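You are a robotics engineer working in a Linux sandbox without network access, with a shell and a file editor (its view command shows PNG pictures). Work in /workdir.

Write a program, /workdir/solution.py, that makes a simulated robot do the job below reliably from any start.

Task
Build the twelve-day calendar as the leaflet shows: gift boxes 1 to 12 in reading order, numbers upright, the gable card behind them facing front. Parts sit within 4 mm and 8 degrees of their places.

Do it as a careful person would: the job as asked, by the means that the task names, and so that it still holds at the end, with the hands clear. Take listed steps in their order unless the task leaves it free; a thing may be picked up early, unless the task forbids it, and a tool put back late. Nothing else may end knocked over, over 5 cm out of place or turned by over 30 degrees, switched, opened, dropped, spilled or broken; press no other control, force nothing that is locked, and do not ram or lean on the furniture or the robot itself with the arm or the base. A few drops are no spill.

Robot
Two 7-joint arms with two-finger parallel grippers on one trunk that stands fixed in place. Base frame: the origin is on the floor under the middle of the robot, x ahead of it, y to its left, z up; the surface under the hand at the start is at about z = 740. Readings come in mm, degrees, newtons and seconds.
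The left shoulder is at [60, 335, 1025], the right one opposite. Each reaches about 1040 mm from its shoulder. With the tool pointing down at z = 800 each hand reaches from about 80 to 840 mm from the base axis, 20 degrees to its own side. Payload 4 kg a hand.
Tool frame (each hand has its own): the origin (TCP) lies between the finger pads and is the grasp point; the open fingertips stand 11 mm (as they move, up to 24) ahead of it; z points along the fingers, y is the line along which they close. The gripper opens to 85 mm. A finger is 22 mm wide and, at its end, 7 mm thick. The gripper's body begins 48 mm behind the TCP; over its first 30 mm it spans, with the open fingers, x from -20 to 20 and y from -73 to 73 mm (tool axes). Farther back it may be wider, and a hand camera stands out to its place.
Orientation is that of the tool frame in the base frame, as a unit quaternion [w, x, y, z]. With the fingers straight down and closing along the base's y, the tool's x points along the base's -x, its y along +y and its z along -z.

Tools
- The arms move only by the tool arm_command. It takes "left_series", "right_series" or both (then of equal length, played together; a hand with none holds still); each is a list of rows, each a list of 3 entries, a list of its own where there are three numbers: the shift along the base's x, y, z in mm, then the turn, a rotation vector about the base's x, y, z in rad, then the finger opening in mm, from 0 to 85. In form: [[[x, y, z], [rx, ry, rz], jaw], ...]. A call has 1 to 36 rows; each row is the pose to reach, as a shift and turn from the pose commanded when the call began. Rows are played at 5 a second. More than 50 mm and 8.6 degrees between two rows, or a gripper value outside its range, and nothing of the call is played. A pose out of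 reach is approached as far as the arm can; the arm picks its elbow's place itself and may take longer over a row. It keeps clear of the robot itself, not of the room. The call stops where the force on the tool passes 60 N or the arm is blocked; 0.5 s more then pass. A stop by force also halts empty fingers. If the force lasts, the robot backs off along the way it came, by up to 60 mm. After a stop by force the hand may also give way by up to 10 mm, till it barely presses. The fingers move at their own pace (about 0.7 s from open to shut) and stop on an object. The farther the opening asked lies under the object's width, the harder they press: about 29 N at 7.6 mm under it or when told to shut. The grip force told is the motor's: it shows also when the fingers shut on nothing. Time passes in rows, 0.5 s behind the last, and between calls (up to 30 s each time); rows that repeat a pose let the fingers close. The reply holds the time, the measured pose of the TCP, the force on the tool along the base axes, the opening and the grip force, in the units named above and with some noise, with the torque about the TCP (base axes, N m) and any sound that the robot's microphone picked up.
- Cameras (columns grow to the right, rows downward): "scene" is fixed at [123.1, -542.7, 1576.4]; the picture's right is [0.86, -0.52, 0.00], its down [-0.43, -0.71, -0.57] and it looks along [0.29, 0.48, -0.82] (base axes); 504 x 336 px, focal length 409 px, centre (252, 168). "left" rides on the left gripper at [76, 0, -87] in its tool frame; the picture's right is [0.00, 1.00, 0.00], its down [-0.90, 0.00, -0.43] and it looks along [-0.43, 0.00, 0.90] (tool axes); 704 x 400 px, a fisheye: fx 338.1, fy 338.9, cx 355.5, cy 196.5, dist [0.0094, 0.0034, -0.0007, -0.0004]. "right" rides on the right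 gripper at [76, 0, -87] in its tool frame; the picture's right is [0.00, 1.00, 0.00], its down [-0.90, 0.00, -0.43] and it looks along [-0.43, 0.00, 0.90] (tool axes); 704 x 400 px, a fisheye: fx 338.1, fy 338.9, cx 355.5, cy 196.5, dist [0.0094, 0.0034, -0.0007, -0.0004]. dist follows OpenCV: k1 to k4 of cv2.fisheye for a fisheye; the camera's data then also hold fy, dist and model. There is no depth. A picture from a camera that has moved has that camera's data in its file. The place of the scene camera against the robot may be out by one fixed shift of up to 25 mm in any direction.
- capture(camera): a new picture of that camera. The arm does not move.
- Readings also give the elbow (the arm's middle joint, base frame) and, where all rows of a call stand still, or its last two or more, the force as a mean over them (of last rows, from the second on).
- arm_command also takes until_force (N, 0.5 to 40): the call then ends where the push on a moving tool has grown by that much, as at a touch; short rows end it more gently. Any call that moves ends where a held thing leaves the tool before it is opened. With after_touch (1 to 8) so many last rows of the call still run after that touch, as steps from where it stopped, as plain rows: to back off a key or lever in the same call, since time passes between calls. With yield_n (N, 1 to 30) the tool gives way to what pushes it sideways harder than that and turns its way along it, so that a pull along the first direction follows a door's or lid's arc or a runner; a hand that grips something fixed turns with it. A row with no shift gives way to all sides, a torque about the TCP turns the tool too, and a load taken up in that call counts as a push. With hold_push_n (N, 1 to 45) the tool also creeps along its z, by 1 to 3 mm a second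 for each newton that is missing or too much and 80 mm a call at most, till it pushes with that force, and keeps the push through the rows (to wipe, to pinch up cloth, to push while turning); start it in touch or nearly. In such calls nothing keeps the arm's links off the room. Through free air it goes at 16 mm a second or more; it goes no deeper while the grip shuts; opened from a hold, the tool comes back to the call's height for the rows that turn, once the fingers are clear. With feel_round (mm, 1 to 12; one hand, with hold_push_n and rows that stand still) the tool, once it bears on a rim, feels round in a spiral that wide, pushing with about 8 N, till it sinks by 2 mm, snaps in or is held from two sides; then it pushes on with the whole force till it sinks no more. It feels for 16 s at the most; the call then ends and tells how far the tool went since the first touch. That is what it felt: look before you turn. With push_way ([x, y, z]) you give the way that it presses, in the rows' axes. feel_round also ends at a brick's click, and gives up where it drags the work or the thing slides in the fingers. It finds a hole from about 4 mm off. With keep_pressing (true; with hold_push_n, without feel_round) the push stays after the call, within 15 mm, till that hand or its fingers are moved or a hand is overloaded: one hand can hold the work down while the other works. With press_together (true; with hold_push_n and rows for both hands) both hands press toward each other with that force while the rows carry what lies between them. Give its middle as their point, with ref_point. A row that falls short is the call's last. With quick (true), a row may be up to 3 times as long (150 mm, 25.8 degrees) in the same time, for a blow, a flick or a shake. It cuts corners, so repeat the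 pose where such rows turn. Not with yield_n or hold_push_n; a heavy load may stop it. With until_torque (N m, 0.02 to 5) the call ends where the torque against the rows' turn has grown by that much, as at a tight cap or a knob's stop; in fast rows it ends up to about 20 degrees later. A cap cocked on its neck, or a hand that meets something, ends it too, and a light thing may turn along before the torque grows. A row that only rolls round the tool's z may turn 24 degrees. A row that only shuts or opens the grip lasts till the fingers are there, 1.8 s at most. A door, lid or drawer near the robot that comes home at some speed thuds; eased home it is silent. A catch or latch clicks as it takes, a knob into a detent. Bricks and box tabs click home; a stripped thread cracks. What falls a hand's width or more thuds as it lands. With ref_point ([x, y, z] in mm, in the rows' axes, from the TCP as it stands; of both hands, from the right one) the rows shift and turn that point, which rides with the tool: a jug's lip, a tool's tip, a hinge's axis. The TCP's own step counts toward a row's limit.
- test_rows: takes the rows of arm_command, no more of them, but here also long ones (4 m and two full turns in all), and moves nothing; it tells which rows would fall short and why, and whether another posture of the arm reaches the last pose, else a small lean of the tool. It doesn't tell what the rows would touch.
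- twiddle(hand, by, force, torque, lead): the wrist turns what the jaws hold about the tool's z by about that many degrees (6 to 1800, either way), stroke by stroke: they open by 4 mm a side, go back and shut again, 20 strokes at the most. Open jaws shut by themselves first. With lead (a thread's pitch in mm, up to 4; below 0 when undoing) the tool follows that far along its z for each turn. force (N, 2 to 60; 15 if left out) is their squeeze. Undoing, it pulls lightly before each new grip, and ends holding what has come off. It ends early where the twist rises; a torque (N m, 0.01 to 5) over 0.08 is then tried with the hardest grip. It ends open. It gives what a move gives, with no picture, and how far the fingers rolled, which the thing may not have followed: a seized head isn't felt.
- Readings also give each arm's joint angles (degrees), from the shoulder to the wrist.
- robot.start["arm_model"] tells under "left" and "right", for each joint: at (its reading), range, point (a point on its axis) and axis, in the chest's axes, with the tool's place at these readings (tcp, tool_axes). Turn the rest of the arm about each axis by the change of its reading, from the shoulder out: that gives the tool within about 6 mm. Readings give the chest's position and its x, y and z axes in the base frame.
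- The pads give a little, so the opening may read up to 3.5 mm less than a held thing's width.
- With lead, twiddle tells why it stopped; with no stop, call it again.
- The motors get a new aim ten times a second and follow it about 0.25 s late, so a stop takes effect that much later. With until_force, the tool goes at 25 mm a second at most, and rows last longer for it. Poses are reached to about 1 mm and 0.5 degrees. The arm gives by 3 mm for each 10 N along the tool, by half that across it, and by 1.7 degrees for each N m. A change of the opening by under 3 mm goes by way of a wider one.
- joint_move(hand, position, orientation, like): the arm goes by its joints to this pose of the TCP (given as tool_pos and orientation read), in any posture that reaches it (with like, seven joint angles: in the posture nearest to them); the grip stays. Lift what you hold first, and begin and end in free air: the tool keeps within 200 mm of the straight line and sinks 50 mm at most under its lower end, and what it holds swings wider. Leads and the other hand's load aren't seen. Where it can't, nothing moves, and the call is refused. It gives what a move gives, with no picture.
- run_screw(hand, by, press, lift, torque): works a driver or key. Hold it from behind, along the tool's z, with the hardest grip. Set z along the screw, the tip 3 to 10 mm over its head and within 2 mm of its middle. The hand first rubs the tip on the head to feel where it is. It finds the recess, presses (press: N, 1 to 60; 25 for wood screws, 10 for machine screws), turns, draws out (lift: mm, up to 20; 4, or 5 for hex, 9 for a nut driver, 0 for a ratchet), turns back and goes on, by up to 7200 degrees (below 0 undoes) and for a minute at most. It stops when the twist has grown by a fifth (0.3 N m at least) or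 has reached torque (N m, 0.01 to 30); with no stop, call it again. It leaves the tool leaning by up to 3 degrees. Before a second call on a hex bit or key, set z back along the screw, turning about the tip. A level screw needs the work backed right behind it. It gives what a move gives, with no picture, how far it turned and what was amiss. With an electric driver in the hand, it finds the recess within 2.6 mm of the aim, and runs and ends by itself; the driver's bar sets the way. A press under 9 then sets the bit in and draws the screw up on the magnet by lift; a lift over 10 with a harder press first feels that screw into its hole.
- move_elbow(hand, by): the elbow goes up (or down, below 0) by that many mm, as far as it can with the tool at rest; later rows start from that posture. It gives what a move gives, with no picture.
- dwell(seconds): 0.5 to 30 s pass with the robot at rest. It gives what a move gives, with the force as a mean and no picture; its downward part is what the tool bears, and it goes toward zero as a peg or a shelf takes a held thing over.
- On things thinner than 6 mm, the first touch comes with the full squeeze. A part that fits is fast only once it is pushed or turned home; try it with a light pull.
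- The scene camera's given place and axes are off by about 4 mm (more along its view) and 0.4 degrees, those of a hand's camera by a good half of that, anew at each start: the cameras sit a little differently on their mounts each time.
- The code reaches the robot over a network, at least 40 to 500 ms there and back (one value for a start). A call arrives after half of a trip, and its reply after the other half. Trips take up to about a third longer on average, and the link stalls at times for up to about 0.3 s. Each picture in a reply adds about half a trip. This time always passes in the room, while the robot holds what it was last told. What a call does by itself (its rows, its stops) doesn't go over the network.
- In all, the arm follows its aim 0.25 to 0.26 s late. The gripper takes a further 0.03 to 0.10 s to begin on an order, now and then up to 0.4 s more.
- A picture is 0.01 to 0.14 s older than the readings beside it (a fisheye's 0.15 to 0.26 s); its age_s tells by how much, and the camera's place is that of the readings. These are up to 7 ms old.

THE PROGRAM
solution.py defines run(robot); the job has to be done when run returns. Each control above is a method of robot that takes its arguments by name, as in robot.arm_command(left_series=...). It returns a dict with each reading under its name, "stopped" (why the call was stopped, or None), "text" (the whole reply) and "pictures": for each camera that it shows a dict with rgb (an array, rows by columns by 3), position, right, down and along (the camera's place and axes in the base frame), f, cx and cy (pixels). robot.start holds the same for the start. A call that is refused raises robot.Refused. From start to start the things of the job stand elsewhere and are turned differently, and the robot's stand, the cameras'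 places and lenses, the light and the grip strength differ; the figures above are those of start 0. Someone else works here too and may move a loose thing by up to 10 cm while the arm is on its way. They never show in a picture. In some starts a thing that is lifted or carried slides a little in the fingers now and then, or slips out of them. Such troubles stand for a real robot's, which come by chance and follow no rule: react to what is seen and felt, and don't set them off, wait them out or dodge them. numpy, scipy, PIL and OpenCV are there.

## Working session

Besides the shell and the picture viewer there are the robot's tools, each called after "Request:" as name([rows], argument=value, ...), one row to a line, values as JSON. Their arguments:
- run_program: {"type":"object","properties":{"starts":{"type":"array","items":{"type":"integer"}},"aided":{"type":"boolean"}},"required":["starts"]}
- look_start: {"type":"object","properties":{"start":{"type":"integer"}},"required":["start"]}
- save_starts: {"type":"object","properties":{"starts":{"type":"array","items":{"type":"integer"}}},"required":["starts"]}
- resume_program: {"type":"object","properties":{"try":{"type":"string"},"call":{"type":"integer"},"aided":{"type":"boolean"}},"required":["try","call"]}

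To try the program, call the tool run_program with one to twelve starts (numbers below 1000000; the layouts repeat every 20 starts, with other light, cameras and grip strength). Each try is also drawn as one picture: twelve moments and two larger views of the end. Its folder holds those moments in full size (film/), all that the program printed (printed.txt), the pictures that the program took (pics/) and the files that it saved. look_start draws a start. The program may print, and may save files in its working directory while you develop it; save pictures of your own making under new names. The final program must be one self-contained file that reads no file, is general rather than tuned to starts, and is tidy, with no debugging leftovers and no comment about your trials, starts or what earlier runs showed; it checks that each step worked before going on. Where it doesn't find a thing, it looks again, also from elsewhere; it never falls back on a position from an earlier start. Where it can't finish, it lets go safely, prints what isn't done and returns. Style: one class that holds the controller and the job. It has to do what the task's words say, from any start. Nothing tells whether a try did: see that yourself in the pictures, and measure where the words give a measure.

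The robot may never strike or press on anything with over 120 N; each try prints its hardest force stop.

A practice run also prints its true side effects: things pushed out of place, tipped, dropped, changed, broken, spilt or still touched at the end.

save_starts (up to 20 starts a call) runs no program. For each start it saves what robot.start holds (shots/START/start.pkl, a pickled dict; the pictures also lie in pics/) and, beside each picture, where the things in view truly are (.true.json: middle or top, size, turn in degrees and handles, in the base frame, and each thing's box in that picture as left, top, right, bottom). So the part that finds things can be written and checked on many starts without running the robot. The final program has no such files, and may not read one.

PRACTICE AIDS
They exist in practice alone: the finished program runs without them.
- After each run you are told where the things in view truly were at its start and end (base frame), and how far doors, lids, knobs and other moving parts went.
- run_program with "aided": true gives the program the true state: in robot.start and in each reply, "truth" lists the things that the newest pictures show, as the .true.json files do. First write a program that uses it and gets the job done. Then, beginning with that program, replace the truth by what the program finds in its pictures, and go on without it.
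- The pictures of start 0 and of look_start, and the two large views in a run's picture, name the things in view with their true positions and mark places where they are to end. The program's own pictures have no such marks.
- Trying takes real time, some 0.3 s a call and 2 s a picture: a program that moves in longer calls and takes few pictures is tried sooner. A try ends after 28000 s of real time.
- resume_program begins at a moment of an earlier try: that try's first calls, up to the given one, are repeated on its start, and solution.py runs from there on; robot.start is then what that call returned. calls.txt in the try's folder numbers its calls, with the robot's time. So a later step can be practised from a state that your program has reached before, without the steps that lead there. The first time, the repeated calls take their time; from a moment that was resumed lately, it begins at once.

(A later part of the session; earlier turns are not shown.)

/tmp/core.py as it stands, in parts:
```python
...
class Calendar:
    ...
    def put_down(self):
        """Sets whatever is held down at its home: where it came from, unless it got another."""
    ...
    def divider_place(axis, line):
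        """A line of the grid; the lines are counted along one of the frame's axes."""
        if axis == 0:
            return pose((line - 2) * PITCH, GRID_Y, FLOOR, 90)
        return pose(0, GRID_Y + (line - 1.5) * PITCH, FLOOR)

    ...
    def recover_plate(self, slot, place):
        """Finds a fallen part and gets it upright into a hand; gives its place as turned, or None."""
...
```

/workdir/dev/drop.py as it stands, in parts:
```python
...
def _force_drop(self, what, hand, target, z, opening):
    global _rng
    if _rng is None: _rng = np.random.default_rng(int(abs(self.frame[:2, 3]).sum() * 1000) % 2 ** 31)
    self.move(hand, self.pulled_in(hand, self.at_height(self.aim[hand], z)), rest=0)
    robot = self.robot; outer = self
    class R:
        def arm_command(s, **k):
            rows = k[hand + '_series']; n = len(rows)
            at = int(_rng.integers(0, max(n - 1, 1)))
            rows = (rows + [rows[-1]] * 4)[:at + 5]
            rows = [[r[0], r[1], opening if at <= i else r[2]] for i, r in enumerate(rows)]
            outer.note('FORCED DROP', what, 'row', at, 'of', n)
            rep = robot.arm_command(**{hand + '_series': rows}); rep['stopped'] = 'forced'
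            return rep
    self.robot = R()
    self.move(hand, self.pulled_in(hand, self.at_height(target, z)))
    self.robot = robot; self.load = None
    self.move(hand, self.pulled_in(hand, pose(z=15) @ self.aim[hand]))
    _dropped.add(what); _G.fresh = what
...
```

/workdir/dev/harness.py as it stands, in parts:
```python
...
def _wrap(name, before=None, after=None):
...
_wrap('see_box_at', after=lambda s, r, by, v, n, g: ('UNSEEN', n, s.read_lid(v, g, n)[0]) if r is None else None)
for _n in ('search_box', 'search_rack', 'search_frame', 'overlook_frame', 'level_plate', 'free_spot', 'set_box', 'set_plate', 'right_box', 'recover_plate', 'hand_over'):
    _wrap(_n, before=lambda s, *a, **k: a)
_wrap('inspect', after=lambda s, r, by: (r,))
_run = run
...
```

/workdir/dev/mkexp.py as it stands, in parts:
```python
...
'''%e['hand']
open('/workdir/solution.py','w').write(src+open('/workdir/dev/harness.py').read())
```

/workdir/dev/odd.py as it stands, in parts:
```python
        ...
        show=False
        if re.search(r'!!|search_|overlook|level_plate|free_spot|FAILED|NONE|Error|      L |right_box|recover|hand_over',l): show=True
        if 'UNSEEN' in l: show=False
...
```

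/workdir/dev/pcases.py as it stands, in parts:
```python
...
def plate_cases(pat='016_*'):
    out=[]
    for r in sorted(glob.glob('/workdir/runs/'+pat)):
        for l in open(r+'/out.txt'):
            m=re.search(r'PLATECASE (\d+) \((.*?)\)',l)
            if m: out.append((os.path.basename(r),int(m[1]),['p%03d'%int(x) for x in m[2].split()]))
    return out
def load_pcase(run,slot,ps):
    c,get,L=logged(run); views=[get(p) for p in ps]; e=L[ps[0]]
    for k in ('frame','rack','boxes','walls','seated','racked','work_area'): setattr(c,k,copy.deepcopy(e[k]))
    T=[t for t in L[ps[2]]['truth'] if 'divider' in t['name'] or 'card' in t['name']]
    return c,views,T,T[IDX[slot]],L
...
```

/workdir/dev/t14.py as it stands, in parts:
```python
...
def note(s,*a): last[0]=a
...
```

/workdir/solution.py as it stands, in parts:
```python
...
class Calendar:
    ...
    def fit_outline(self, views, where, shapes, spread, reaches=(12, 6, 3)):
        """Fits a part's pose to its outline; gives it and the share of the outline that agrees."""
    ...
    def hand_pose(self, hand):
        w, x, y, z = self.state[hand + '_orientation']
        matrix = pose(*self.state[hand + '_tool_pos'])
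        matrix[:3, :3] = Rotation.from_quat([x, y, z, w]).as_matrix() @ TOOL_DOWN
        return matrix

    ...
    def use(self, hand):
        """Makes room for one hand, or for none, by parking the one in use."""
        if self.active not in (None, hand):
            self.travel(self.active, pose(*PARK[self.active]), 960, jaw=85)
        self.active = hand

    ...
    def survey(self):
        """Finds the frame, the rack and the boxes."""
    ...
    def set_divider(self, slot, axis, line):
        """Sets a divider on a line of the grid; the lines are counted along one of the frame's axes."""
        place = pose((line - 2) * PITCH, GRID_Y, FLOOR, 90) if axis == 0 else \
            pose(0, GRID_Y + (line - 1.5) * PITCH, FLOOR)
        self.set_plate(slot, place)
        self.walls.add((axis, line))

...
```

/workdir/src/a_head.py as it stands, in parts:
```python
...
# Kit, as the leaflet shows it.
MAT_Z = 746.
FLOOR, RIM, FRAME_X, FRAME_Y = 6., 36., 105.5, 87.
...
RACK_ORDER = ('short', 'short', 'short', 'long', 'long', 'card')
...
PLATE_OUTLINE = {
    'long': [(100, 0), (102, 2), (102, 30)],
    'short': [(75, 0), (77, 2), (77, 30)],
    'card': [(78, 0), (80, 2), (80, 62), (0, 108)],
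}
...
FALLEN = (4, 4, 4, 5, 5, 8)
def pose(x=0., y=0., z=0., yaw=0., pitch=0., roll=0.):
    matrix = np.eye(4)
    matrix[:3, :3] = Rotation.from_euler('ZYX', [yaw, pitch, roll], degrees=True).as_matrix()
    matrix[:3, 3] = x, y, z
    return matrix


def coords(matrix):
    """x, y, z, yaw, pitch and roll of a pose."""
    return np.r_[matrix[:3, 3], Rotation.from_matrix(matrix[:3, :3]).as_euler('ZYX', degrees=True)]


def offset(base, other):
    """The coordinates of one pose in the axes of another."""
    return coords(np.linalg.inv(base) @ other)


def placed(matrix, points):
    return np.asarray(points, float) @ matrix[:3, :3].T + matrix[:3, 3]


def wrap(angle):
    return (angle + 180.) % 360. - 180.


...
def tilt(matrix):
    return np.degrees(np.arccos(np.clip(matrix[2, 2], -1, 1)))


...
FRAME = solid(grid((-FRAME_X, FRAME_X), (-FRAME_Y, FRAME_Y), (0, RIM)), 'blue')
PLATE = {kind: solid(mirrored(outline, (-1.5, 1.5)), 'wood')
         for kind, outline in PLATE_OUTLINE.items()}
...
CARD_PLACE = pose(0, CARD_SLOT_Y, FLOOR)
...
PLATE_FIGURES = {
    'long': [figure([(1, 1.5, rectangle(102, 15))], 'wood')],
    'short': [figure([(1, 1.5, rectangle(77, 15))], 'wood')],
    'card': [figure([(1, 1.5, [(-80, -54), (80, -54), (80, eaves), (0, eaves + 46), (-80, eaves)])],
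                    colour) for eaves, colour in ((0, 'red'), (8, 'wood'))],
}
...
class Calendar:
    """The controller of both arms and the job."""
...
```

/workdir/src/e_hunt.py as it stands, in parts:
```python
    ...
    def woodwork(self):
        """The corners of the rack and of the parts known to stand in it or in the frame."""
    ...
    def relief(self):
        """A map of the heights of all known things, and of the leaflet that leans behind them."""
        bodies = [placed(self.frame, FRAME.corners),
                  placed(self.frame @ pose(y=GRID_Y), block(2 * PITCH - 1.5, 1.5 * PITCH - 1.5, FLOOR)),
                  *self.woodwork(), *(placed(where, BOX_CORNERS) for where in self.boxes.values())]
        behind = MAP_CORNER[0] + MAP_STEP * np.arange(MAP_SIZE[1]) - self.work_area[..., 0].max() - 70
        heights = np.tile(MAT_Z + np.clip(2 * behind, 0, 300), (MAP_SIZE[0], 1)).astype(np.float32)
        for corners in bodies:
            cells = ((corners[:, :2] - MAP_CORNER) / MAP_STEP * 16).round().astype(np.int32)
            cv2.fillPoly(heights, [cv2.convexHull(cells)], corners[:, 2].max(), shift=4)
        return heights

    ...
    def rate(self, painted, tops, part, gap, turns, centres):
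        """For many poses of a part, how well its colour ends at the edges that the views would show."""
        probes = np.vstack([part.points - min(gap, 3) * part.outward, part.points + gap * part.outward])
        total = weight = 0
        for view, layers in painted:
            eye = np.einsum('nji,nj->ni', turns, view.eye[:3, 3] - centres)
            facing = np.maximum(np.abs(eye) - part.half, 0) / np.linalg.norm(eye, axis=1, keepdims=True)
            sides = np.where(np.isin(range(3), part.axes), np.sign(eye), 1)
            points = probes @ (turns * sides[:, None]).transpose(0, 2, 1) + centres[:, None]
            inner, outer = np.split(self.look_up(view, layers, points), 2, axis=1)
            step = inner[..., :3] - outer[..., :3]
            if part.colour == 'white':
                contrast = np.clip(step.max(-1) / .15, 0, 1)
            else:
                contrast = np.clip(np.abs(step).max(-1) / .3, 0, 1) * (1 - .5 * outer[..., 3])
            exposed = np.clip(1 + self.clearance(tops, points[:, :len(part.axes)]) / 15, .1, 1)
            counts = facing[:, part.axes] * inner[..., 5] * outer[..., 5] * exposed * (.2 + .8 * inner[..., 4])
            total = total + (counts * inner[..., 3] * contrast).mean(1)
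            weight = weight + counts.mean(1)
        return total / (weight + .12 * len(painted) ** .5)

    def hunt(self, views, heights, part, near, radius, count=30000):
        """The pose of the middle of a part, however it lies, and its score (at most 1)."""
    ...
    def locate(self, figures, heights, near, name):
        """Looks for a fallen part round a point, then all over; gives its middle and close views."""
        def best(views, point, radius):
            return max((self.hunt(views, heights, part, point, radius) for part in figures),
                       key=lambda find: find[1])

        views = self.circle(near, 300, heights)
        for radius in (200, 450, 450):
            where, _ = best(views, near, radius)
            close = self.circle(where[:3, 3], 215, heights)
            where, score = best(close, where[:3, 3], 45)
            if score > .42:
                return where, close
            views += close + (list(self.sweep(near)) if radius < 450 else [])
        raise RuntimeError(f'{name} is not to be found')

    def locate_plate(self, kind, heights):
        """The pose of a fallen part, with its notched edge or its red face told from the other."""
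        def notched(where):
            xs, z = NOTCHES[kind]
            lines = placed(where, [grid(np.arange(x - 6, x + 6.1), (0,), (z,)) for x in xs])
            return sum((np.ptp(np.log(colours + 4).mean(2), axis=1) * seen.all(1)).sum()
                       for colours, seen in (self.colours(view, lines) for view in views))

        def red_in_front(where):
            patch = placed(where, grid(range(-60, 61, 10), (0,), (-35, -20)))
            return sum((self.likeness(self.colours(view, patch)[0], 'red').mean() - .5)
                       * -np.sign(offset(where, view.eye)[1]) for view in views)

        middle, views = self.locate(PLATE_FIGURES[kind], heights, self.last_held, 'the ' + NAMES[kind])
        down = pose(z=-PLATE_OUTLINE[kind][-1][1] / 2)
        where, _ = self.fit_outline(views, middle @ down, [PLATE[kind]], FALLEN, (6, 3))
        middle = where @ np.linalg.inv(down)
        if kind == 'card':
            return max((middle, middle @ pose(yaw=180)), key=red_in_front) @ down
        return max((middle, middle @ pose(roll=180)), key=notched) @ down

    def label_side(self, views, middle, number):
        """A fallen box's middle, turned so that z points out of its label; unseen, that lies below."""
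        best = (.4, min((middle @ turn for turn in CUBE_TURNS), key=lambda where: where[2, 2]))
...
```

```bash
cd /workdir; sed -i 's/if score > .42:/if score > .45:/' src/e_hunt.py; cat > dev/t24.py <<'E'
from pcases import *
from t22 import draw_block
def runcase(run):
    ims=[]; junk=[]
    for r,slot,ps in plate_cases(run):
        c,views,T,t,L=load_pcase(r,slot,ps); kind=RACK_ORDER[slot]; true=np.array(t['centre']); v=views[3:]
        c.racked=set(c.racked)-{slot}
        H=c.relief(); ww=c.woodwork(); c.woodwork=lambda: ww+junk
        t0=time.time()
        w1,s1=max((c.hunt(v,H,f,true+[50,60,0],200) for f in PLATE_FIGURES[kind]),key=lambda x:x[1])
        w2,s2=max((c.hunt(v,H,f,true+[5,6,0],45) for f in PLATE_FIGURES[kind]),key=lambda x:x[1]); t1=time.time()
        c.locate=lambda *a:(w2,v)
        w=c.locate_plate(kind,H); mid=w@pose(z=PLATE_OUTLINE[kind][-1][1]/2)
        got=[]; c.take=lambda hand,source,grip,width,opening,corners: got.append((hand,coords(grip).round(),round(width),round(opening),coords(source@grip)[3:].round()))
        place=CARD_PLACE if slot==5 else c.divider_place(*{3:(1,2),4:(1,1),2:(0,1),1:(0,2),0:(0,3)}[slot])
        c.relief=lambda:H
        try: c.recover_plate(slot,place)
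        except RuntimeError as e: got.append('NO GRIP')
        t2=time.time()
        junk=junk+[placed(w,PLATE[kind].corners)]
        s0=max(c.hunt(v,H,f,true,200)[1] for f in PLATE_FIGURES[kind]) if len(junk)==1 else 0
        print(r[4:],slot,len(junk)-1,'tilt',t['tilt'],'%.0f'%tilt(w),'wide %.2f'%s1,'fit',(mid[:3,3]-true).round(),'%.2f'%s2,'false %.2f'%s0 if s0 else '','dyaw %.0f'%(wrap((1+(slot<5))*(coords(w)[3]-t['yaw']))),'%.0fs %.0fs'%(t1-t0,t2-t1),*got[0] if got[0]!='NO GRIP' else got,'BAD'*int(np.linalg.norm(w1[:3,3]-true)>30),'BADF'*int(np.linalg.norm(mid[:3,3]-true)>4),'TILT'*int(abs(tilt(w)-t['tilt'])>5),flush=True)
    return ims
if __name__=='__main__':
    from multiprocessing import Pool
    runs=sorted({r for r,_,_ in plate_cases()})
    Pool(2).map(runcase,runs,1)
E
cd dev; OMP_NUM_THREADS=1 OPENBLAS_NUM_THREADS=1 timeout 570 python3 t24.py | sort | tr -s ' '
```

```text
start20 0 4 tilt 11 11 wide 0.68 fit [-0. 0. 1.] 0.61 dyaw 1 4s 0s left [ 0. 0. 39. 0. 0. 0.] 3 20 [115. 9. -6.] BAD 
start20 1 3 tilt 12 90 wide 0.75 fit [-17. 53. -7.] 0.74 dyaw 176 4s 1s right [-54. 17. 15. 0. 0. -90.] 30 44 [ 92. -15. 0.] BAD BADF TILT
start20 2 2 tilt 100 101 wide 0.81 fit [-0. 1. 1.] 0.81 dyaw -1 4s 1s left [-54. -17. 15. 0. 0. 90.] 30 44 [ 32. -17. -12.] 
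start20 3 0 tilt 9 9 wide 0.59 fit [-1. 1. 1.] 0.59 false 0.49 dyaw 0 5s 0s left [-25. 0. 39. 0. 0. 0.] 3 20 [91. 9. 0.] 
start20 4 1 tilt 16 16 wide 0.52 fit [-0. 1. 1.] 0.59 dyaw -0 5s 0s right [ 25. -0. 39. 180. 0. 0.] 3 20 [-88. 16. 0.] 
start20 5 5 tilt 106 111 wide 0.92 fit [-2. 1. -3.] 0.88 dyaw 1 10s 0s left [-70. -9. 34. 0. 0. 102.] 74 83 [-88. 0. -9.] 
start21 0 2 tilt 103 104 wide 0.84 fit [-0. -2. 2.] 0.84 dyaw -0 4s 1s left [ 54. 17. 15. 180. 0. 90.] 30 44 [-109. 8. -14.] 
start21 1 1 tilt 114 116 wide 0.89 fit [ 0. -0. 1.] 0.89 dyaw -0 4s 1s left [ 67. 17. 15. 180. 0. 90.] 30 44 [ 32. 16. -27.] 
start21 2 0 tilt 0 0 wide 0.67 fit [ 0. -1. 1.] 0.67 false 0.43 dyaw -1 4s 0s left [ 0. 0. 39. 0. 0. 0.] 3 20 [-160. 0. -0.] 
start21 5 3 tilt 91 90 wide 0.74 fit [ 0. -1. 2.] 0.73 dyaw -1 10s 0s left [-70. 9. 37. 180. 0. 90.] 74 83 [100. 6. -0.] 
start22 0 4 tilt 0 0 wide 0.62 fit [-1. 0. 1.] 0.63 dyaw -1 4s 0s left [ 0. 0. 39. 0. 0. 0.] 3 20 [-99. -0. 0.] 
start22 1 3 tilt 85 83 wide 0.82 fit [-1. -1. 2.] 0.82 dyaw -1 4s 1s left [ 54. -17. 15. 0. 0. 90.] 30 44 [60. -9. 7.] 
start22 2 2 tilt 85 84 wide 0.83 fit [-1. -0. 2.] 0.83 dyaw 0 4s 1s left [-54. 17. 15. 180. 0. 90.] 30 44 [-104. 10. 6.] 
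start22 3 0 tilt 12 12 wide 0.62 fit [-1. -0. 1.] 0.63 false 0.34 dyaw 0 5s 0s left [-25. 0. 39. 0. 0. 0.] 3 20 [ 90. -12. -0.] 
start22 4 1 tilt 16 111 wide 0.64 fit [ 9. -1. 3.] 0.65 dyaw -2 5s 1s left [-92. 17. 15. 180. 0. 90.] 30 44 [ 90. -13. -21.] BADF TILT
start22 5 5 tilt 113 117 wide 0.91 fit [-2. 0. -2.] 0.91 dyaw -0 9s 0s NO GRIP 
start23 0 4 tilt 74 72 wide 0.80 fit [-0. 1. 1.] 0.81 dyaw -0 4s 1s left [-67. -17. 15. 0. 0. 90.] 30 44 [-93. 11. 18.] 
start23 1 3 tilt 72 72 wide 0.74 fit [0. 0. 1.] 0.74 dyaw -0 4s 1s left [ 54. -17. 15. 0. 0. 90.] 30 44 [-149. -10. 18.] 
start23 2 2 tilt 73 72 wide 0.81 fit [ 22. 38. -17.] 0.77 dyaw -1 4s 1s left [ 54. -17. 15. 0. 0. 90.] 30 44 [-121. -22. 19.] BAD BADF 
start23 3 0 tilt 13 13 wide 0.68 fit [-0. 1. 1.] 0.68 false 0.38 dyaw -1 5s 0s right [ 25. -0. 39. 180. 0. 0.] 3 20 [-82. 13. -1.] 
start23 4 1 tilt 90 88 wide 0.91 fit [0. 1. 1.] 0.90 dyaw -1 5s 1s left [-74. 17. 15. 180. 0. 90.] 30 44 [102. -9. 2.] 
start23 5 5 tilt 90 90 wide 0.68 fit [-0. 1. 1.] 0.67 dyaw -1 10s 0s right [ 70. 9. 37. 0. 0. -90.] 74 83 [-165. 0. -0.] 
start32 0 4 tilt 90 89 wide 0.80 fit [-0. -1. 2.] 0.80 dyaw -2 4s 1s left [-67. -17. 15. 0. 0. 90.] 30 44 [-116. 9. 1.] 
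start32 1 3 tilt 99 102 wide 0.73 fit [-1. -1. 1.] 0.73 dyaw -1 4s 1s left [ 54. 17. 15. 180. 0. 90.] 30 44 [-120. 8. -12.] 
start32 2 2 tilt 86 87 wide 0.82 fit [-2. -1. 1.] 0.82 dyaw -1 4s 1s left [-54. -17. 15. 0. 0. 90.] 30 44 [ 67. -11. 3.] 
start32 3 0 tilt 9 9 wide 0.61 fit [-0. 0. 0.] 0.61 false 0.39 dyaw -2 4s 0s left [ 25. -0. 39. 180. 0. 0.] 3 20 [88. 9. 0.] 
start32 4 1 tilt 11 13 wide 0.58 fit [-2. 0. 4.] 0.58 dyaw -2 5s 0s left [ 25. -0. 39. 180. 0. 0.] 3 20 [ 87. 8. -10.] BADF 
start32 5 5 tilt 117 121 wide 0.91 fit [-2. 0. -2.] 0.72 dyaw -1 9s 0s NO GRIP 
start33 0 4 tilt 87 85 wide 0.76 fit [-0. 1. 3.] 0.70 dyaw -1 4s 1s left [-67. 17. 15. 180. 0. 90.] 30 44 [-119. 4. 5.] BAD 
start33 1 3 tilt 87 86 wide 0.88 fit [0. 1. 2.] 0.88 dyaw -1 4s 1s right [ 54. -17. 15. 180. 0. -90.] 30 44 [-129. 4. -4.] 
start33 2 2 tilt 101 101 wide 0.79 fit [0. 1. 1.] 0.79 dyaw -0 4s 1s right [-67. 17. 15. 0. 0. -90.] 30 44 [-171. 1. 11.] 
start33 3 0 tilt 10 11 wide 0.61 fit [-0. -0. 1.] 0.62 false 0.47 dyaw -1 5s 0s left [ 25. -0. 39. 180. 0. 0.] 3 20 [89. 11. -0.] 
start33 4 1 tilt 90 87 wide 0.77 fit [-1. 1. 1.] 0.76 dyaw -1 5s 1s left [-55. 17. 15. 180. 0. 90.] 30 44 [-93. -11. 3.] BAD 
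start33 5 5 tilt 117 120 wide 0.91 fit [-1. 1. -2.] 0.91 dyaw 0 10s 0s left [ 70. -9. 34. 0. 0. 102.] 74 83 [-93. -0. -18.] 
start34 0 4 tilt 0 0 wide 0.62 fit [ 1. 1. -0.] 0.61 dyaw -1 4s 0s right [ 0. 0. 39. 0. 0. 0.] 3 20 [-101. -0. 0.] 
start34 1 3 tilt 85 83 wide 0.74 fit [1. 0. 2.] 0.73 dyaw -1 4s 1s left [ 0. 17. 15. 180. 0. 90.] 30 44 [-120. 10. 7.] 
start34 2 2 tilt 0 0 wide 0.58 fit [1. 1. 0.] 0.49 dyaw 0 4s 0s left [ 0. 0. 39. 0. 0. 0.] 3 20 [-111. 0. -0.] BAD 
start34 3 0 tilt 90 88 wide 0.90 fit [0. 1. 2.] 0.89 false 0.44 dyaw -1 5s 1s left [ 92. 17. 15. 180. 0. 90.] 30 44 [-98. 12. 2.] 
start34 4 1 tilt 90 91 wide 0.77 fit [0. 1. 1.] 0.78 dyaw 0 5s 1s left [-55. 17. 15. 180. 0. 90.] 30 44 [84. 5. -1.] 
start34 5 5 tilt 118 121 wide 0.79 fit [ 1. 3. -6.] 0.62 dyaw -0 10s 0s NO GRIP BADF 
start35 0 2 tilt 90 90 wide 0.89 fit [-1. 1. 2.] 0.89 dyaw 1 4s 1s left [ 67. 17. 15. 180. 0. 90.] 30 44 [-93. -0. 0.] 
start35 1 1 tilt 0 0 wide 0.64 fit [-0. 1. 1.] 0.64 dyaw 0 4s 0s left [ 0. 0. 39. 180. 0. 0.] 3 20 [90. 0. -0.] 
start35 2 0 tilt 28 28 wide 0.69 fit [-1. 0. 0.] 0.70 false 0.51 dyaw -0 4s 0s left [ 0. 0. 39. 180. 0. 0.] 3 20 [90. 28. 1.] 
start35 5 3 tilt 90 90 wide 0.74 fit [-1. -0. 0.] 0.73 dyaw -0 10s 0s left [ 70. 9. 37. 180. 0. 90.] 74 83 [164. 0. 0.] 
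start36 0 4 tilt 0 0 wide 0.68 fit [ 0. -0. -0.] 0.67 dyaw -1 4s 0s left [ 0. 0. 39. 0. 0. 0.] 3 20 [-93. 0. -0.] 
start36 1 3 tilt 90 88 wide 0.76 fit [ 0. -2. 1.] 0.76 dyaw -1 4s 1s left [-67. -17. 15. 0. 0. 90.] 30 44 [-119. 11. 2.] 
start36 2 2 tilt 8 8 wide 0.62 fit [ 0. -1. -0.] 0.63 dyaw 0 4s 0s right [ 0. 0. 39. 180. 0. 0.] 3 20 [-108. 8. -3.] 
start36 3 0 tilt 9 9 wide 0.63 fit [-0. -1. -1.] 0.62 false 0.41 dyaw 0 6s 0s left [ 25. -0. 39. 180. 0. 0.] 3 20 [-101. -9. 0.] 
start36 4 1 tilt 4 4 wide 0.63 fit [ 0. -0. -1.] 0.64 dyaw -1 5s 0s left [ 25. -0. 39. 180. 0. 0.] 3 20 [87. 4. -0.] 
start36 5 5 tilt 89 94 wide 0.92 fit [-0. -0. -4.] 0.88 dyaw 0 10s 0s right [ 70. -9. 37. 180. 0. -90.] 74 83 [-17. 9. 4.] BADF TILT
start37 0 4 tilt 73 74 wide 0.62 fit [ 1. -0. 0.] 0.69 dyaw -1 4s 1s left [-67. -17. 15. 0. 0. 90.] 30 44 [-95. 2. 16.] BAD 
start37 1 3 tilt 117 117 wide 0.76 fit [0. 1. 1.] 0.76 dyaw 1 4s 1s NO GRIP 
start37 2 2 tilt 21 92 wide 0.73 fit [-27. 26. 19.] 0.73 dyaw -3 4s 1s right [ 54. -17. 15. 180. 0. -90.] 30 44 [-99. 22. 2.] BAD BADF TILT
start37 3 0 tilt 88 86 wide 0.85 fit [0. 0. 1.] 0.85 false 0.63 dyaw 0 5s 1s left [-18. 17. 15. 180. 0. 90.] 30 44 [-131. 2. 4.] 
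start37 4 1 tilt 6 6 wide 0.69 fit [1. 1. 1.] 0.60 dyaw -1 5s 0s left [ 25. -0. 39. 180. 0. 0.] 3 20 [167. 6. 0.] BAD 
start37 5 5 tilt 58 58 wide 0.90 fit [0. 1. 0.] 0.90 dyaw 0 10s 0s left [-70. -9. 40. 0. 0. 78.] 74 83 [165. 0. 20.] 
```

```bash
cd /workdir; python3 - <<'E'
def sub(f,a,b):
    s=open(f).read(); assert s.count(a)==1,(f,a,s.count(a)); open(f,'w').write(s.replace(a,b))
H='src/e_hunt.py'
sub(H,"total = total + (counts * inner[..., 3] * contrast).mean(1)","total = total + (counts * inner[..., 3] * contrast * (.5 + .5 * inner[..., 4])).mean(1)")
sub(H,'''        bodies = [placed(self.frame, FRAME.corners),''','''        bodies = [np.insert(self.work_area[:, 0].astype(float), 2, MAT_Z, axis=1), placed(self.frame, FRAME.corners),''')
sub(H,"np.tile(MAT_Z + np.clip","np.tile(TABLE_Z + np.clip")
sub('src/a_head.py',"MAT_Z = 746.","TABLE_Z, MAT_Z = 740., 746.")
sub(H,'''        where, _ = self.fit_outline(views, middle @ down, [PLATE[kind]], FALLEN, (6, 3))
        middle = where @ np.linalg.inv(down)
        if kind == 'card':
            return max((middle, middle @ pose(yaw=180)), key=red_in_front) @ down
        return max((middle, middle @ pose(roll=180)), key=notched) @ down
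''','''        if kind == 'card':
            return max((middle, middle @ pose(yaw=180)), key=red_in_front) @ down
        where, _ = self.fit_outline(views, middle @ down, [PLATE[kind]], FALLEN, (6, 3))
        middle = where @ np.linalg.inv(down)
        return max((middle, middle @ pose(roll=180)), key=notched) @ down
''')
s=open('dev/harness.py').read()
s=s.replace("'free_spot', 'set_box', 'set_plate', 'right_box', 'recover_plate', 'hand_over'):","'stopover', 'set_box', 'set_plate', 'recover_box', 'recover_plate', 'put_down'):")
s=s.replace("_wrap('inspect',","""def _nearest(p):
    T = [t for t in _G.truth or [] if 'frame' not in t['name']]
    if not T: return ()
    t = min(T, key=lambda t: np.linalg.norm(np.array(t['centre']) - p))
    return ('TRUE', t['name'], 'err', p - np.array(t['centre']), 'tilt', t['tilt'], 'yaw', t['yaw'])
_wrap('hunt', after=lambda s, r, by, v, h, part, near, radius, *a: (len(v), radius, r[0], r[1], *_nearest(r[0][:3, 3])))
_wrap('label_side', after=lambda s, r, by, *a: (r, 'tilt', tilt(r)))
_wrap('locate_plate', after=lambda s, r, by, *a: (r, 'tilt', tilt(r)))
_wrap('take', after=lambda s, r, by, h, src, grip, w, o, c: (by, h, src @ grip, w, o, r, s.state[h + '_grip_width']) if by != 'pick_plate' or not r else None)
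_wrap('grasp', after=lambda s, r, by, h, src, grip, w, c: (by, h, offset(src @ grip, s.hand_pose(h)), w, s.state[h + '_grip_width'], np.array(s.state[h + '_contact_force']), r) if by == 'hand_over' or not r or w not in (3, 43) else None)
_wrap('hand_over', after=lambda s, r, by, *a: (r, s.active))
_wrap('stand_box', after=lambda s, r, by, *a: (r, 'tilt', tilt(r)))
_wrap('inspect',""")
open('dev/harness.py','w').write(s)
s=open('dev/odd.py').read()
s=s.replace("free_spot|FAILED|NONE|Error|      L |right_box|recover|hand_over","stopover|FAILED|NONE|Error|      L |recover|hand_over|hunt|take |grasp|stand_box|label_side|locate_|FORCED")
open('dev/odd.py','w').write(s)
s=open('dev/drop.py').read()
s=s.replace("self.robot = robot; self.load = None","self.robot = robot; self.load = None; self.last_held = self.hand_pose(hand)[:3, 3]")
open('dev/drop.py','w').write(s)
E
cat > dev/x_plates.py <<'E'
_DROP = ['s0', 's1', 's2', 's3', 's4', 's5']
def _build(self):
    try:
        self.survey()
        for a in ((3, 1, 2), (4, 1, 1), (2, 0, 1), (1, 0, 2), (0, 0, 3)): self.set_divider(*a)
        print('dividers done')
    except RuntimeError as e: self.note('Error', e); print('Error', e)
    self.put_down(); self.use(None)
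Calendar.build = _build
E
cat src/*.py dev/harness.py dev/drop.py dev/x_plates.py > solution.py; python3 -m py_compile solution.py; cd dev; sed -i 's/runs=sorted({r for r,_,_ in plate_cases()})/runs=sorted({r for r,_,_ in plate_cases()})/' t24.py;  OMP_NUM_THREADS=1 OPENBLAS_NUM_THREADS=1 timeout 570 python3 t24.py | sort | tr -s ' ' | grep -E 'false|^start.. 5|BAD|GRIP'
```

```text
start20 0 4 tilt 11 11 wide 0.78 fit [-0. 0. 1.] 0.58 dyaw 1 4s 0s left [ 0. 0. 39. 0. 0. 0.] 3 20 [115. 9. -6.] BAD 
start20 1 3 tilt 12 90 wide 0.74 fit [-17. 53. -7.] 0.74 dyaw 176 4s 1s right [-54. 17. 15. 0. 0. -90.] 30 44 [ 92. -15. 0.] BAD BADF TILT
start20 3 0 tilt 9 9 wide 0.57 fit [-1. 1. 1.] 0.58 false 0.45 dyaw 0 6s 0s left [-25. 0. 39. 0. 0. 0.] 3 20 [91. 9. 0.] 
start20 5 5 tilt 106 107 wide 0.92 fit [-1. 1. 1.] 0.92 dyaw 1 9s 0s left [-70. -9. 34. 0. 0. 102.] 74 83 [-88. 0. -5.] 
start21 2 0 tilt 0 0 wide 0.67 fit [ 0. -1. 1.] 0.67 false 0.32 dyaw -1 4s 0s left [ 0. 0. 39. 180. 0. 0.] 3 20 [-160. 0. -0.] 
start21 5 3 tilt 91 92 wide 0.72 fit [-0. -2. 1.] 0.68 dyaw 1 10s 0s left [-70. 9. 37. 180. 0. 90.] 74 83 [102. 3. -2.] 
start22 3 0 tilt 12 12 wide 0.61 fit [-1. -0. 1.] 0.64 false 0.33 dyaw 0 5s 0s left [ 25. -0. 39. 180. 0. 0.] 3 20 [ 90. -12. 0.] 
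start22 5 5 tilt 113 112 wide 0.82 fit [-1. -0. 1.] 0.91 dyaw -0 10s 0s NO GRIP 
start23 2 2 tilt 73 72 wide 0.79 fit [ 19. 33. -14.] 0.79 dyaw -1 4s 1s left [-67. 17. 15. 180. 0. 90.] 30 44 [-121. -22. 19.] BAD BADF 
start23 3 0 tilt 13 13 wide 0.62 fit [-0. 1. 1.] 0.68 false 0.33 dyaw -1 5s 0s right [-25. 0. 39. 0. 0. 0.] 3 20 [-82. 13. -1.] 
start23 5 5 tilt 90 92 wide 0.56 fit [ 1. 0. -3.] 0.63 dyaw -1 11s 0s right [ 70. 9. 37. 0. 0. -90.] 74 83 [-165. -1. 2.] 
start32 3 0 tilt 9 9 wide 0.60 fit [-0. 0. 0.] 0.59 false 0.36 dyaw -2 5s 0s left [-25. 0. 39. 0. 0. 0.] 3 20 [88. 9. 0.] 
start32 4 1 tilt 11 19 wide 0.48 fit [-7. -0. -7.] 0.53 dyaw 2 5s 0s left [ 25. -0. 39. 180. 0. 0.] 3 20 [ 89. 12. -14.] BADF TILT
start32 5 5 tilt 117 116 wide 0.91 fit [-0. -1. 1.] 0.89 dyaw -1 10s 0s NO GRIP 
start33 0 4 tilt 87 82 wide 0.74 fit [-0. 1. 3.] 0.66 dyaw -1 4s 1s left [-67. 17. 15. 180. 0. 90.] 30 44 [-119. 4. 8.] BAD 
start33 3 0 tilt 10 11 wide 0.62 fit [-0. -0. 1.] 0.62 false 0.41 dyaw -1 5s 0s left [-25. 0. 39. 0. 0. 0.] 3 20 [89. 11. -0.] 
start33 5 5 tilt 117 116 wide 0.91 fit [-0. 1. 2.] 0.91 dyaw 0 10s 0s left [-70. -9. 34. 0. 0. 102.] 74 83 [-93. 0. -14.] 
start34 3 0 tilt 90 88 wide 0.90 fit [0. 1. 2.] 0.90 false 0.50 dyaw -1 5s 1s left [ 92. 17. 15. 180. 0. 90.] 30 44 [-98. 12. 3.] 
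start34 5 5 tilt 118 117 wide 0.80 fit [ 2. -3. -11.] 0.61 dyaw 3 10s 0s left [ 70. -9. 34. 0. 0. 102.] 74 83 [-110. -4. -15.] BADF 
start35 2 0 tilt 28 28 wide 0.68 fit [-1. 0. 0.] 0.69 false 0.39 dyaw -0 4s 0s left [ 0. 0. 39. 180. 0. 0.] 3 20 [90. 28. 1.] 
start35 5 3 tilt 90 85 wide 0.71 fit [-1. 1. 2.] 0.69 dyaw -1 11s 0s left [ 70. 9. 37. 180. 0. 90.] 74 83 [163. 1. 5.] 
start36 3 0 tilt 9 9 wide 0.62 fit [-0. -1. -1.] 0.63 false 0.49 dyaw 0 5s 0s left [ 25. -0. 39. 180. 0. 0.] 3 20 [-101. -9. 0.] 
start36 5 5 tilt 89 92 wide 0.92 fit [-1. -0. -0.] 0.88 dyaw -0 10s 0s right [ 70. -9. 37. 180. 0. -90.] 74 83 [-17. 9. 2.] 
start37 0 4 tilt 73 74 wide 0.67 fit [ 1. -0. 0.] 0.63 dyaw -1 4s 1s left [-67. -17. 15. 0. 0. 90.] 30 44 [-96. 2. 16.] BAD 
start37 1 3 tilt 117 117 wide 0.74 fit [0. 1. 1.] 0.74 dyaw 1 4s 1s NO GRIP 
start37 2 2 tilt 21 92 wide 0.65 fit [-27. 26. 19.] 0.69 dyaw -3 4s 1s right [ 54. -17. 15. 180. 0. -90.] 30 44 [-99. 22. 2.] BAD BADF TILT
start37 3 0 tilt 88 86 wide 0.84 fit [0. 0. 1.] 0.84 false 0.35 dyaw 0 6s 1s left [ 18. -17. 15. 0. 0. 90.] 30 44 [-131. 2. 4.] 
start37 4 1 tilt 6 6 wide 0.65 fit [1. 1. 1.] 0.60 dyaw -1 5s 0s left [ 25. -0. 39. 180. 0. 0.] 3 20 [167. 6. 0.] BAD 
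start37 5 5 tilt 58 58 wide 0.90 fit [0. 0. 1.] 0.90 dyaw 0 10s 0s left [-70. -9. 40. 0. 0. 78.] 74 83 [165. -0. 20.] 
```

Request:
run_program(starts=[20,23], aided=true)

```text
start 20: the program ran to its end; ended at 679 s after 296 calls; force stops 0; side effects: none; picture: runs/019_start20/film.png
truly, at the start (base frame, mm): calendar frame middle [521.0, -61.0, 764.0], turned -89.0 degrees; long divider middle [500.0, 194.0, 773.0], turned -89.0 degrees; long divider middle [550.0, 195.0, 773.0], turned -89.0 degrees; short divider middle [350.0, 191.0, 773.0], turned -89.0 degrees; short divider middle [400.0, 192.0, 773.0], turned -89.0 degrees; short divider middle [450.0, 193.0, 773.0], turned -89.0 degrees; gable card middle [600.0, 195.0, 812.0], turned -89.0 degrees; gift box middle [599.0, -315.0, 769.0], turned -94.0 degrees; gift box middle [440.0, -397.0, 769.0], turned -89.0 degrees; gift box middle [367.0, -113.0, 769.0], turned 91.0 degrees; gift box middle [519.0, -316.0, 769.0], turned -90.0 degrees; gift box middle [353.0, -264.0, 769.0], turned -85.0 degrees; gift box middle [438.0, -237.0, 769.0], turned -91.0 degrees; gift box middle [600.0, -395.0, 769.0], turned -176.0 degrees; gift box middle [520.0, -396.0, 769.0], turned -92.0 degrees; gift box middle [439.0, -317.0, 769.0], turned -87.0 degrees
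truly, at the end (base frame, mm): calendar frame middle [521.0, -59.0, 764.0], turned -89.0 degrees; long divider middle [539.0, -59.0, 767.0], turned -89.0 degrees; long divider middle [490.0, -60.0, 767.0], turned -89.0 degrees; short divider middle [516.0, -109.0, 767.0], turned -179.0 degrees; short divider middle [514.0, -59.0, 767.0], turned -179.0 degrees; short divider middle [513.0, -11.0, 767.0], turned -179.0 degrees; gable card middle [596.0, 195.0, 812.0], turned -89.0 degrees; gift box middle [599.0, -315.0, 769.0], turned -94.0 degrees; gift box middle [440.0, -397.0, 769.0], turned -89.0 degrees; gift box middle [367.0, -113.0, 769.0], turned 91.0 degrees; gift box middle [519.0, -316.0, 769.0], turned -90.0 degrees; gift box middle [353.0, -264.0, 769.0], turned -85.0 degrees; gift box middle [438.0, -237.0, 769.0], turned -91.0 degrees; gift box middle [600.0, -395.0, 769.0], turned -176.0 degrees; gift box middle [520.0, -396.0, 769.0], turned -92.0 degrees; gift box middle [439.0, -317.0, 769.0], turned -87.0 degrees
dividers done

start 23: the program ran to its end; ended at 233 s after 97 calls; force stops 0; side effects: days long1 is still touched; picture: runs/019_start23/film.png
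truly, at the start (base frame, mm): calendar frame middle [561.0, -53.0, 764.0], turned 103.0 degrees; long divider middle [569.0, 189.0, 773.0], turned -93.0 degrees; long divider middle [619.0, 187.0, 773.0], turned -93.0 degrees; short divider middle [420.0, 196.0, 773.0], turned -93.0 degrees; short divider middle [470.0, 194.0, 773.0], turned -93.0 degrees; short divider middle [520.0, 191.0, 773.0], turned -93.0 degrees; gable card middle [669.0, 184.0, 812.0], turned -93.0 degrees; gift box middle [636.0, -325.0, 769.0], turned -98.0 degrees; gift box middle [472.0, -397.0, 769.0], turned -93.0 degrees; gift box middle [400.0, -119.0, 769.0], turned 2.0 degrees; gift box middle [571.0, -313.0, 769.0], turned 1.0 degrees; gift box middle [394.0, -258.0, 769.0], turned -89.0 degrees; gift box middle [480.0, -237.0, 769.0], turned -95.0 degrees; gift box middle [632.0, -405.0, 769.0], turned -180.0 degrees; gift box middle [557.0, -382.0, 769.0], turned 132.0 degrees; gift box middle [479.0, -298.0, 769.0], turned 70.0 degrees
truly, at the end (base frame, mm): calendar frame middle [561.0, -53.0, 764.0], turned 103.0 degrees; long divider middle [543.0, -57.0, 767.0], turned -77.0 degrees; long divider middle [587.0, 41.0, 902.0], turned -84.0 degrees; short divider middle [418.0, 196.0, 773.0], turned -93.0 degrees; short divider middle [468.0, 194.0, 773.0], turned -93.0 degrees; short divider middle [518.0, 191.0, 773.0], turned -93.0 degrees; gable card middle [670.0, 184.0, 812.0], turned -93.0 degrees; gift box middle [636.0, -325.0, 769.0], turned -98.0 degrees; gift box middle [472.0, -397.0, 769.0], turned -93.0 degrees; gift box middle [400.0, -119.0, 769.0], turned 2.0 degrees; gift box middle [571.0, -313.0, 769.0], turned 1.0 degrees; gift box middle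 [394.0, -258.0, 769.0], turned -89.0 degrees; gift box middle [480.0, -237.0, 769.0], turned -95.0 degrees; gift box middle [632.0, -405.0, 769.0], turned -180.0 degrees; gift box middle [557.0, -382.0, 769.0], turned 132.0 degrees; gift box middle [479.0, -298.0, 769.0], turned 70.0 degrees
CRASH
```

```bash
cd /workdir; python3 dev/odd.py runs/019_start20 | grep -v '      L \| L (' ; tail -30 runs/019_start23/out.txt | cut -c1-220
```

```text
== 019_start20 real time 794 s
   #34 79s FORCED DROP s3 row 4 of 8
   #38 86s fit_outline measure_racked [2.2 10.6 0.0 -4.4 0.0 0.0] 0.06
   #38 86s recover_plate 3 [0.0 18.5 6.0 0.0 0.0 0.0]
   #50 114s hunt 4 200 [521.2 35.3 801.0 91.1 -18.7 -2.1] 0.53 TRUE long divider err [-1.8 2.3 4.0] tilt 18 yaw -89.00
   #62 143s hunt 4 45 [521.9 36.9 800.0 91.5 -17.8 180.0] 0.68 TRUE long divider err [-1.1 3.9 3.0] tilt 18 yaw -89.00
   #62 143s fit_outline locate_plate [-3.1 0.1 1.3 0.1 0.1 0.0] 0.85
   #62 143s locate_plate [521.9 39.0 783.5 91.3 -18.0 0.1] tilt 17.95
   #67 156s take recover_plate left [522.8 3.2 812.9 91.3 -18.0 0.1] 3 20 True 2.80
   #86 196s FORCED DROP s4 row 4 of 8
    !! #87 arm_command heard: thud [[491.4, -130.1, 918.3], [318.8, -382.4, 1030.8]]
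   #90 203s fit_outline measure_racked [0.0 0.0 0.0 -0.0 0.0 0.0] 0.00
   #90 203s recover_plate 4 [0.0 -30.5 6.0 0.0 0.0 0.0]
   #102 231s hunt 4 200 [512.4 32.7 799.7 90.8 -18.0 -0.4] 0.49 TRUE long divider err [-0.6 0.7 3.7] tilt 18 yaw -89.00
   #114 260s hunt 4 45 [512.3 33.6 799.4 90.6 -16.8 1.2] 0.62 TRUE long divider err [-0.7 1.6 3.4] tilt 18 yaw -89.00
   #114 260s fit_outline locate_plate [-1.2 -0.5 -1.7 0.7 -0.6 -0.7] 0.82
   #114 260s locate_plate [512.5 37.3 783.1 91.3 -17.4 0.2] tilt 17.41
   #120 275s take recover_plate right [512.3 49.5 827.7 -88.7 17.4 -0.2] 3 20 True 2.90
   #140 319s FORCED DROP s2 row 4 of 13
   #144 324s fit_outline measure_racked [0.0 0.0 0.0 -0.0 0.0 0.0] 0.00
   #144 324s recover_plate 2 [-49.0 -6.0 6.0 90.0 0.0 0.0]
   #154 348s hunt 4 200 [473.9 108.3 772.3 54.3 -5.8 4.8] 0.55 TRUE short divider err [-1.1 1.3 4.3] tilt 7 yaw -126.00
   #165 375s hunt 4 45 [475.1 108.6 770.3 54.4 -3.6 6.6] 0.63 TRUE short divider err [0.1 1.6 2.3] tilt 7 yaw -126.00
   #165 375s fit_outline locate_plate [-1.0 -0.3 -1.5 0.2 -1.7 -2.4] 0.71
   #165 375s locate_plate [473.8 109.6 753.9 54.4 -5.3 4.2] tilt 6.72
   #171 390s take recover_plate right [474.1 105.0 792.6 -125.6 5.3 -4.2] 3 20 True 2.60
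   #191 434s FORCED DROP s1 row 1 of 13
    !! #192 arm_command heard: thud [[458.3, 65.8, 915.4], [322.5, -379.0, 1030.5]]
   #195 439s fit_outline measure_racked [16.2 13.8 0.0 -10.5 0.0 0.0] 0.29
   #195 439s recover_plate 1 [0.0 -6.0 6.0 90.0 0.0 0.0]
   #205 463s hunt 4 200 [409.8 159.5 775.9 -99.1 -0.0 0.3] 0.63 TRUE short divider err [-1.2 0.5 2.9] tilt 0 yaw -99.00
   #216 490s hunt 4 45 [410.0 160.5 776.5 -99.3 0.3 1.2] 0.63 TRUE short divider err [-1.0 1.5 3.5] tilt 0 yaw -99.00
   #216 490s fit_outline locate_plate [0.4 -0.2 -3.0 0.1 -0.4 -1.1] 0.48
   #216 490s locate_plate [410.1 160.2 758.5 -99.2 -0.0 0.1] tilt 0.09
   #222 505s take recover_plate right [410.1 160.2 797.5 -99.2 -0.0 0.1] 3 20 True 2.80
   #242 549s FORCED DROP s0 row 3 of 13
   #246 555s fit_outline measure_racked [0.5 -4.7 0.0 7.2 0.0 0.0] 0.06
   #246 555s recover_plate 0 [49.0 -6.0 6.0 90.0 0.0 0.0]
   #258 581s hunt 4 200 [380.1 88.1 754.4 -66.0 4.7 90.5] 0.77 TRUE short divider err [-0.9 0.1 0.4] tilt 92 yaw -66.00
   #270 612s hunt 4 45 [380.0 89.1 754.6 114.0 -3.7 87.5] 0.87 TRUE short divider err [-1.0 1.1 0.6] tilt 92 yaw -66.00
   #270 612s fit_outline locate_plate [-0.1 1.1 0.1 0.9 -0.5 -1.5] 0.71
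   #270 612s locate_plate [393.9 94.8 757.1 113.6 -4.6 -94.0] tilt 94.02
   #275 626s grasp take right [-1.6 3.1 2.2 -0.1 0.0 0.1] 30.00 30.10 [0.3 -0.5 4.3] True
   #276 628s take recover_plate right [358.2 136.0 777.8 -66.4 4.6 4.0] 30.00 44.00 True 30.10
   #282 644s grasp hand_over left [-0.3 -1.1 -0.5 0.1 0.1 -0.4] 3 3.00 [0.2 -0.1 0.3] True
   #285 650s hand_over True left
    turned = self.pick_plate(slot, place)
  File "solution.py", line 1099, in pick_plate
    return self.recover_plate(slot, place)
           ~~~~~~~~~~~~~~~~~~^^^^^^^^^^^^^
  File "solution.py", line 1818, in g
    r = f(self, *a, **k)
  File "solution.py", line 1639, in recover_plate
    if self.load and self.hand_over(meeting, pinch, 3):
                     ~~~~~~~~~~~~~~^^^^^^^^^^^^^^^^^^^
  File "solution.py", line 1818, in g
    r = f(self, *a, **k)
  File "solution.py", line 798, in hand_over
    self.travel(giver, meeting @ np.linalg.inv(load.held), 930)
    ~~~~~~~~~~~^^^^^^^^^^^^^^^^^^^^^^^^^^^^^^^^^^^^^^^^^^^^^^^^
  File "solution.py", line 825, in travel
    if self.move(hand, *[over] * int(target[2, 3] < height - 1), target, jaw=jaw):
       ~~~~~~~~~^^^^^^^^^^^^^^^^^^^^^^^^^^^^^^^^^^^^^^^^^^^^^^^^^^^^^^^^^^^^^^^^^
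  File "solution.py", line 696, in move
    self.state = self.robot.arm_command(**{hand + '_series': rows}, **guard)
                 ~~~~~~~~~~~~~~~~~~~~~~^^^^^^^^^^^^^^^^^^^^^^^^^^^^^^^^^^^^^
  File "solution.py", line 1784, in g
    rep = f(**k)
           ~~~~~~~~~~~~^^
Refused: row 1 steps farther than a row can; nothing moved

real time 271 s
```

```bash
cd /workdir && ls && wc -l src/*.py && ls runs | tail -5 && tail -40 runs/019_start23/out.txt
```

```text
__pycache__
dev
mk.sh
pics
runs
shots
solution.py
src
start0
view
  231 src/a_head.py
  398 src/b_see.py
  254 src/c_move.py
  540 src/d_job.py
  165 src/e_hunt.py
  129 src/f_rescue.py
   42 src/g_main.py
 1759 total
017_start110
017_start111
018_start0
019_start20
019_start23
    for a in ((3, 1, 2), (4, 1, 1), (2, 0, 1), (1, 0, 2), (0, 0, 3)): self.set_divider(*a)
                                                                      ~~~~~~~~~~~~~~~~^^^^
  File "solution.py", line 1184, in set_divider
    self.set_plate(slot, self.divider_place(axis, line))
    ~~~~~~~~~~~~~~^^^^^^^^^^^^^^^^^^^^^^^^^^^^^^^^^^^^^^
  File "solution.py", line 1884, in _set_plate_noting
    return _set_plate(self, slot, place)
  File "solution.py", line 1818, in g
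    r = f(self, *a, **k)
  File "solution.py", line 1170, in set_plate
    turned = self.pick_plate(slot, place)
  File "solution.py", line 1099, in pick_plate
    return self.recover_plate(slot, place)
           ~~~~~~~~~~~~~~~~~~^^^^^^^^^^^^^
  File "solution.py", line 1818, in g
    r = f(self, *a, **k)
  File "solution.py", line 1639, in recover_plate
    if self.load and self.hand_over(meeting, pinch, 3):
                     ~~~~~~~~~~~~~~^^^^^^^^^^^^^^^^^^^
  File "solution.py", line 1818, in g
    r = f(self, *a, **k)
  File "solution.py", line 798, in hand_over
    self.travel(giver, meeting @ np.linalg.inv(load.held), 930)
    ~~~~~~~~~~~^^^^^^^^^^^^^^^^^^^^^^^^^^^^^^^^^^^^^^^^^^^^^^^^
  File "solution.py", line 825, in travel
    if self.move(hand, *[over] * int(target[2, 3] < height - 1), target, jaw=jaw):
       ~~~~~~~~~^^^^^^^^^^^^^^^^^^^^^^^^^^^^^^^^^^^^^^^^^^^^^^^^^^^^^^^^^^^^^^^^^
  File "solution.py", line 696, in move
    self.state = self.robot.arm_command(**{hand + '_series': rows}, **guard)
                 ~~~~~~~~~~~~~~~~~~~~~~^^^^^^^^^^^^^^^^^^^^^^^^^^^^^^^^^^^^^
  File "solution.py", line 1784, in g
    rep = f(**k)
           ~~~~~~~~~~~~^^
Refused: row 1 steps farther than a row can; nothing moved

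real time 271 s
```

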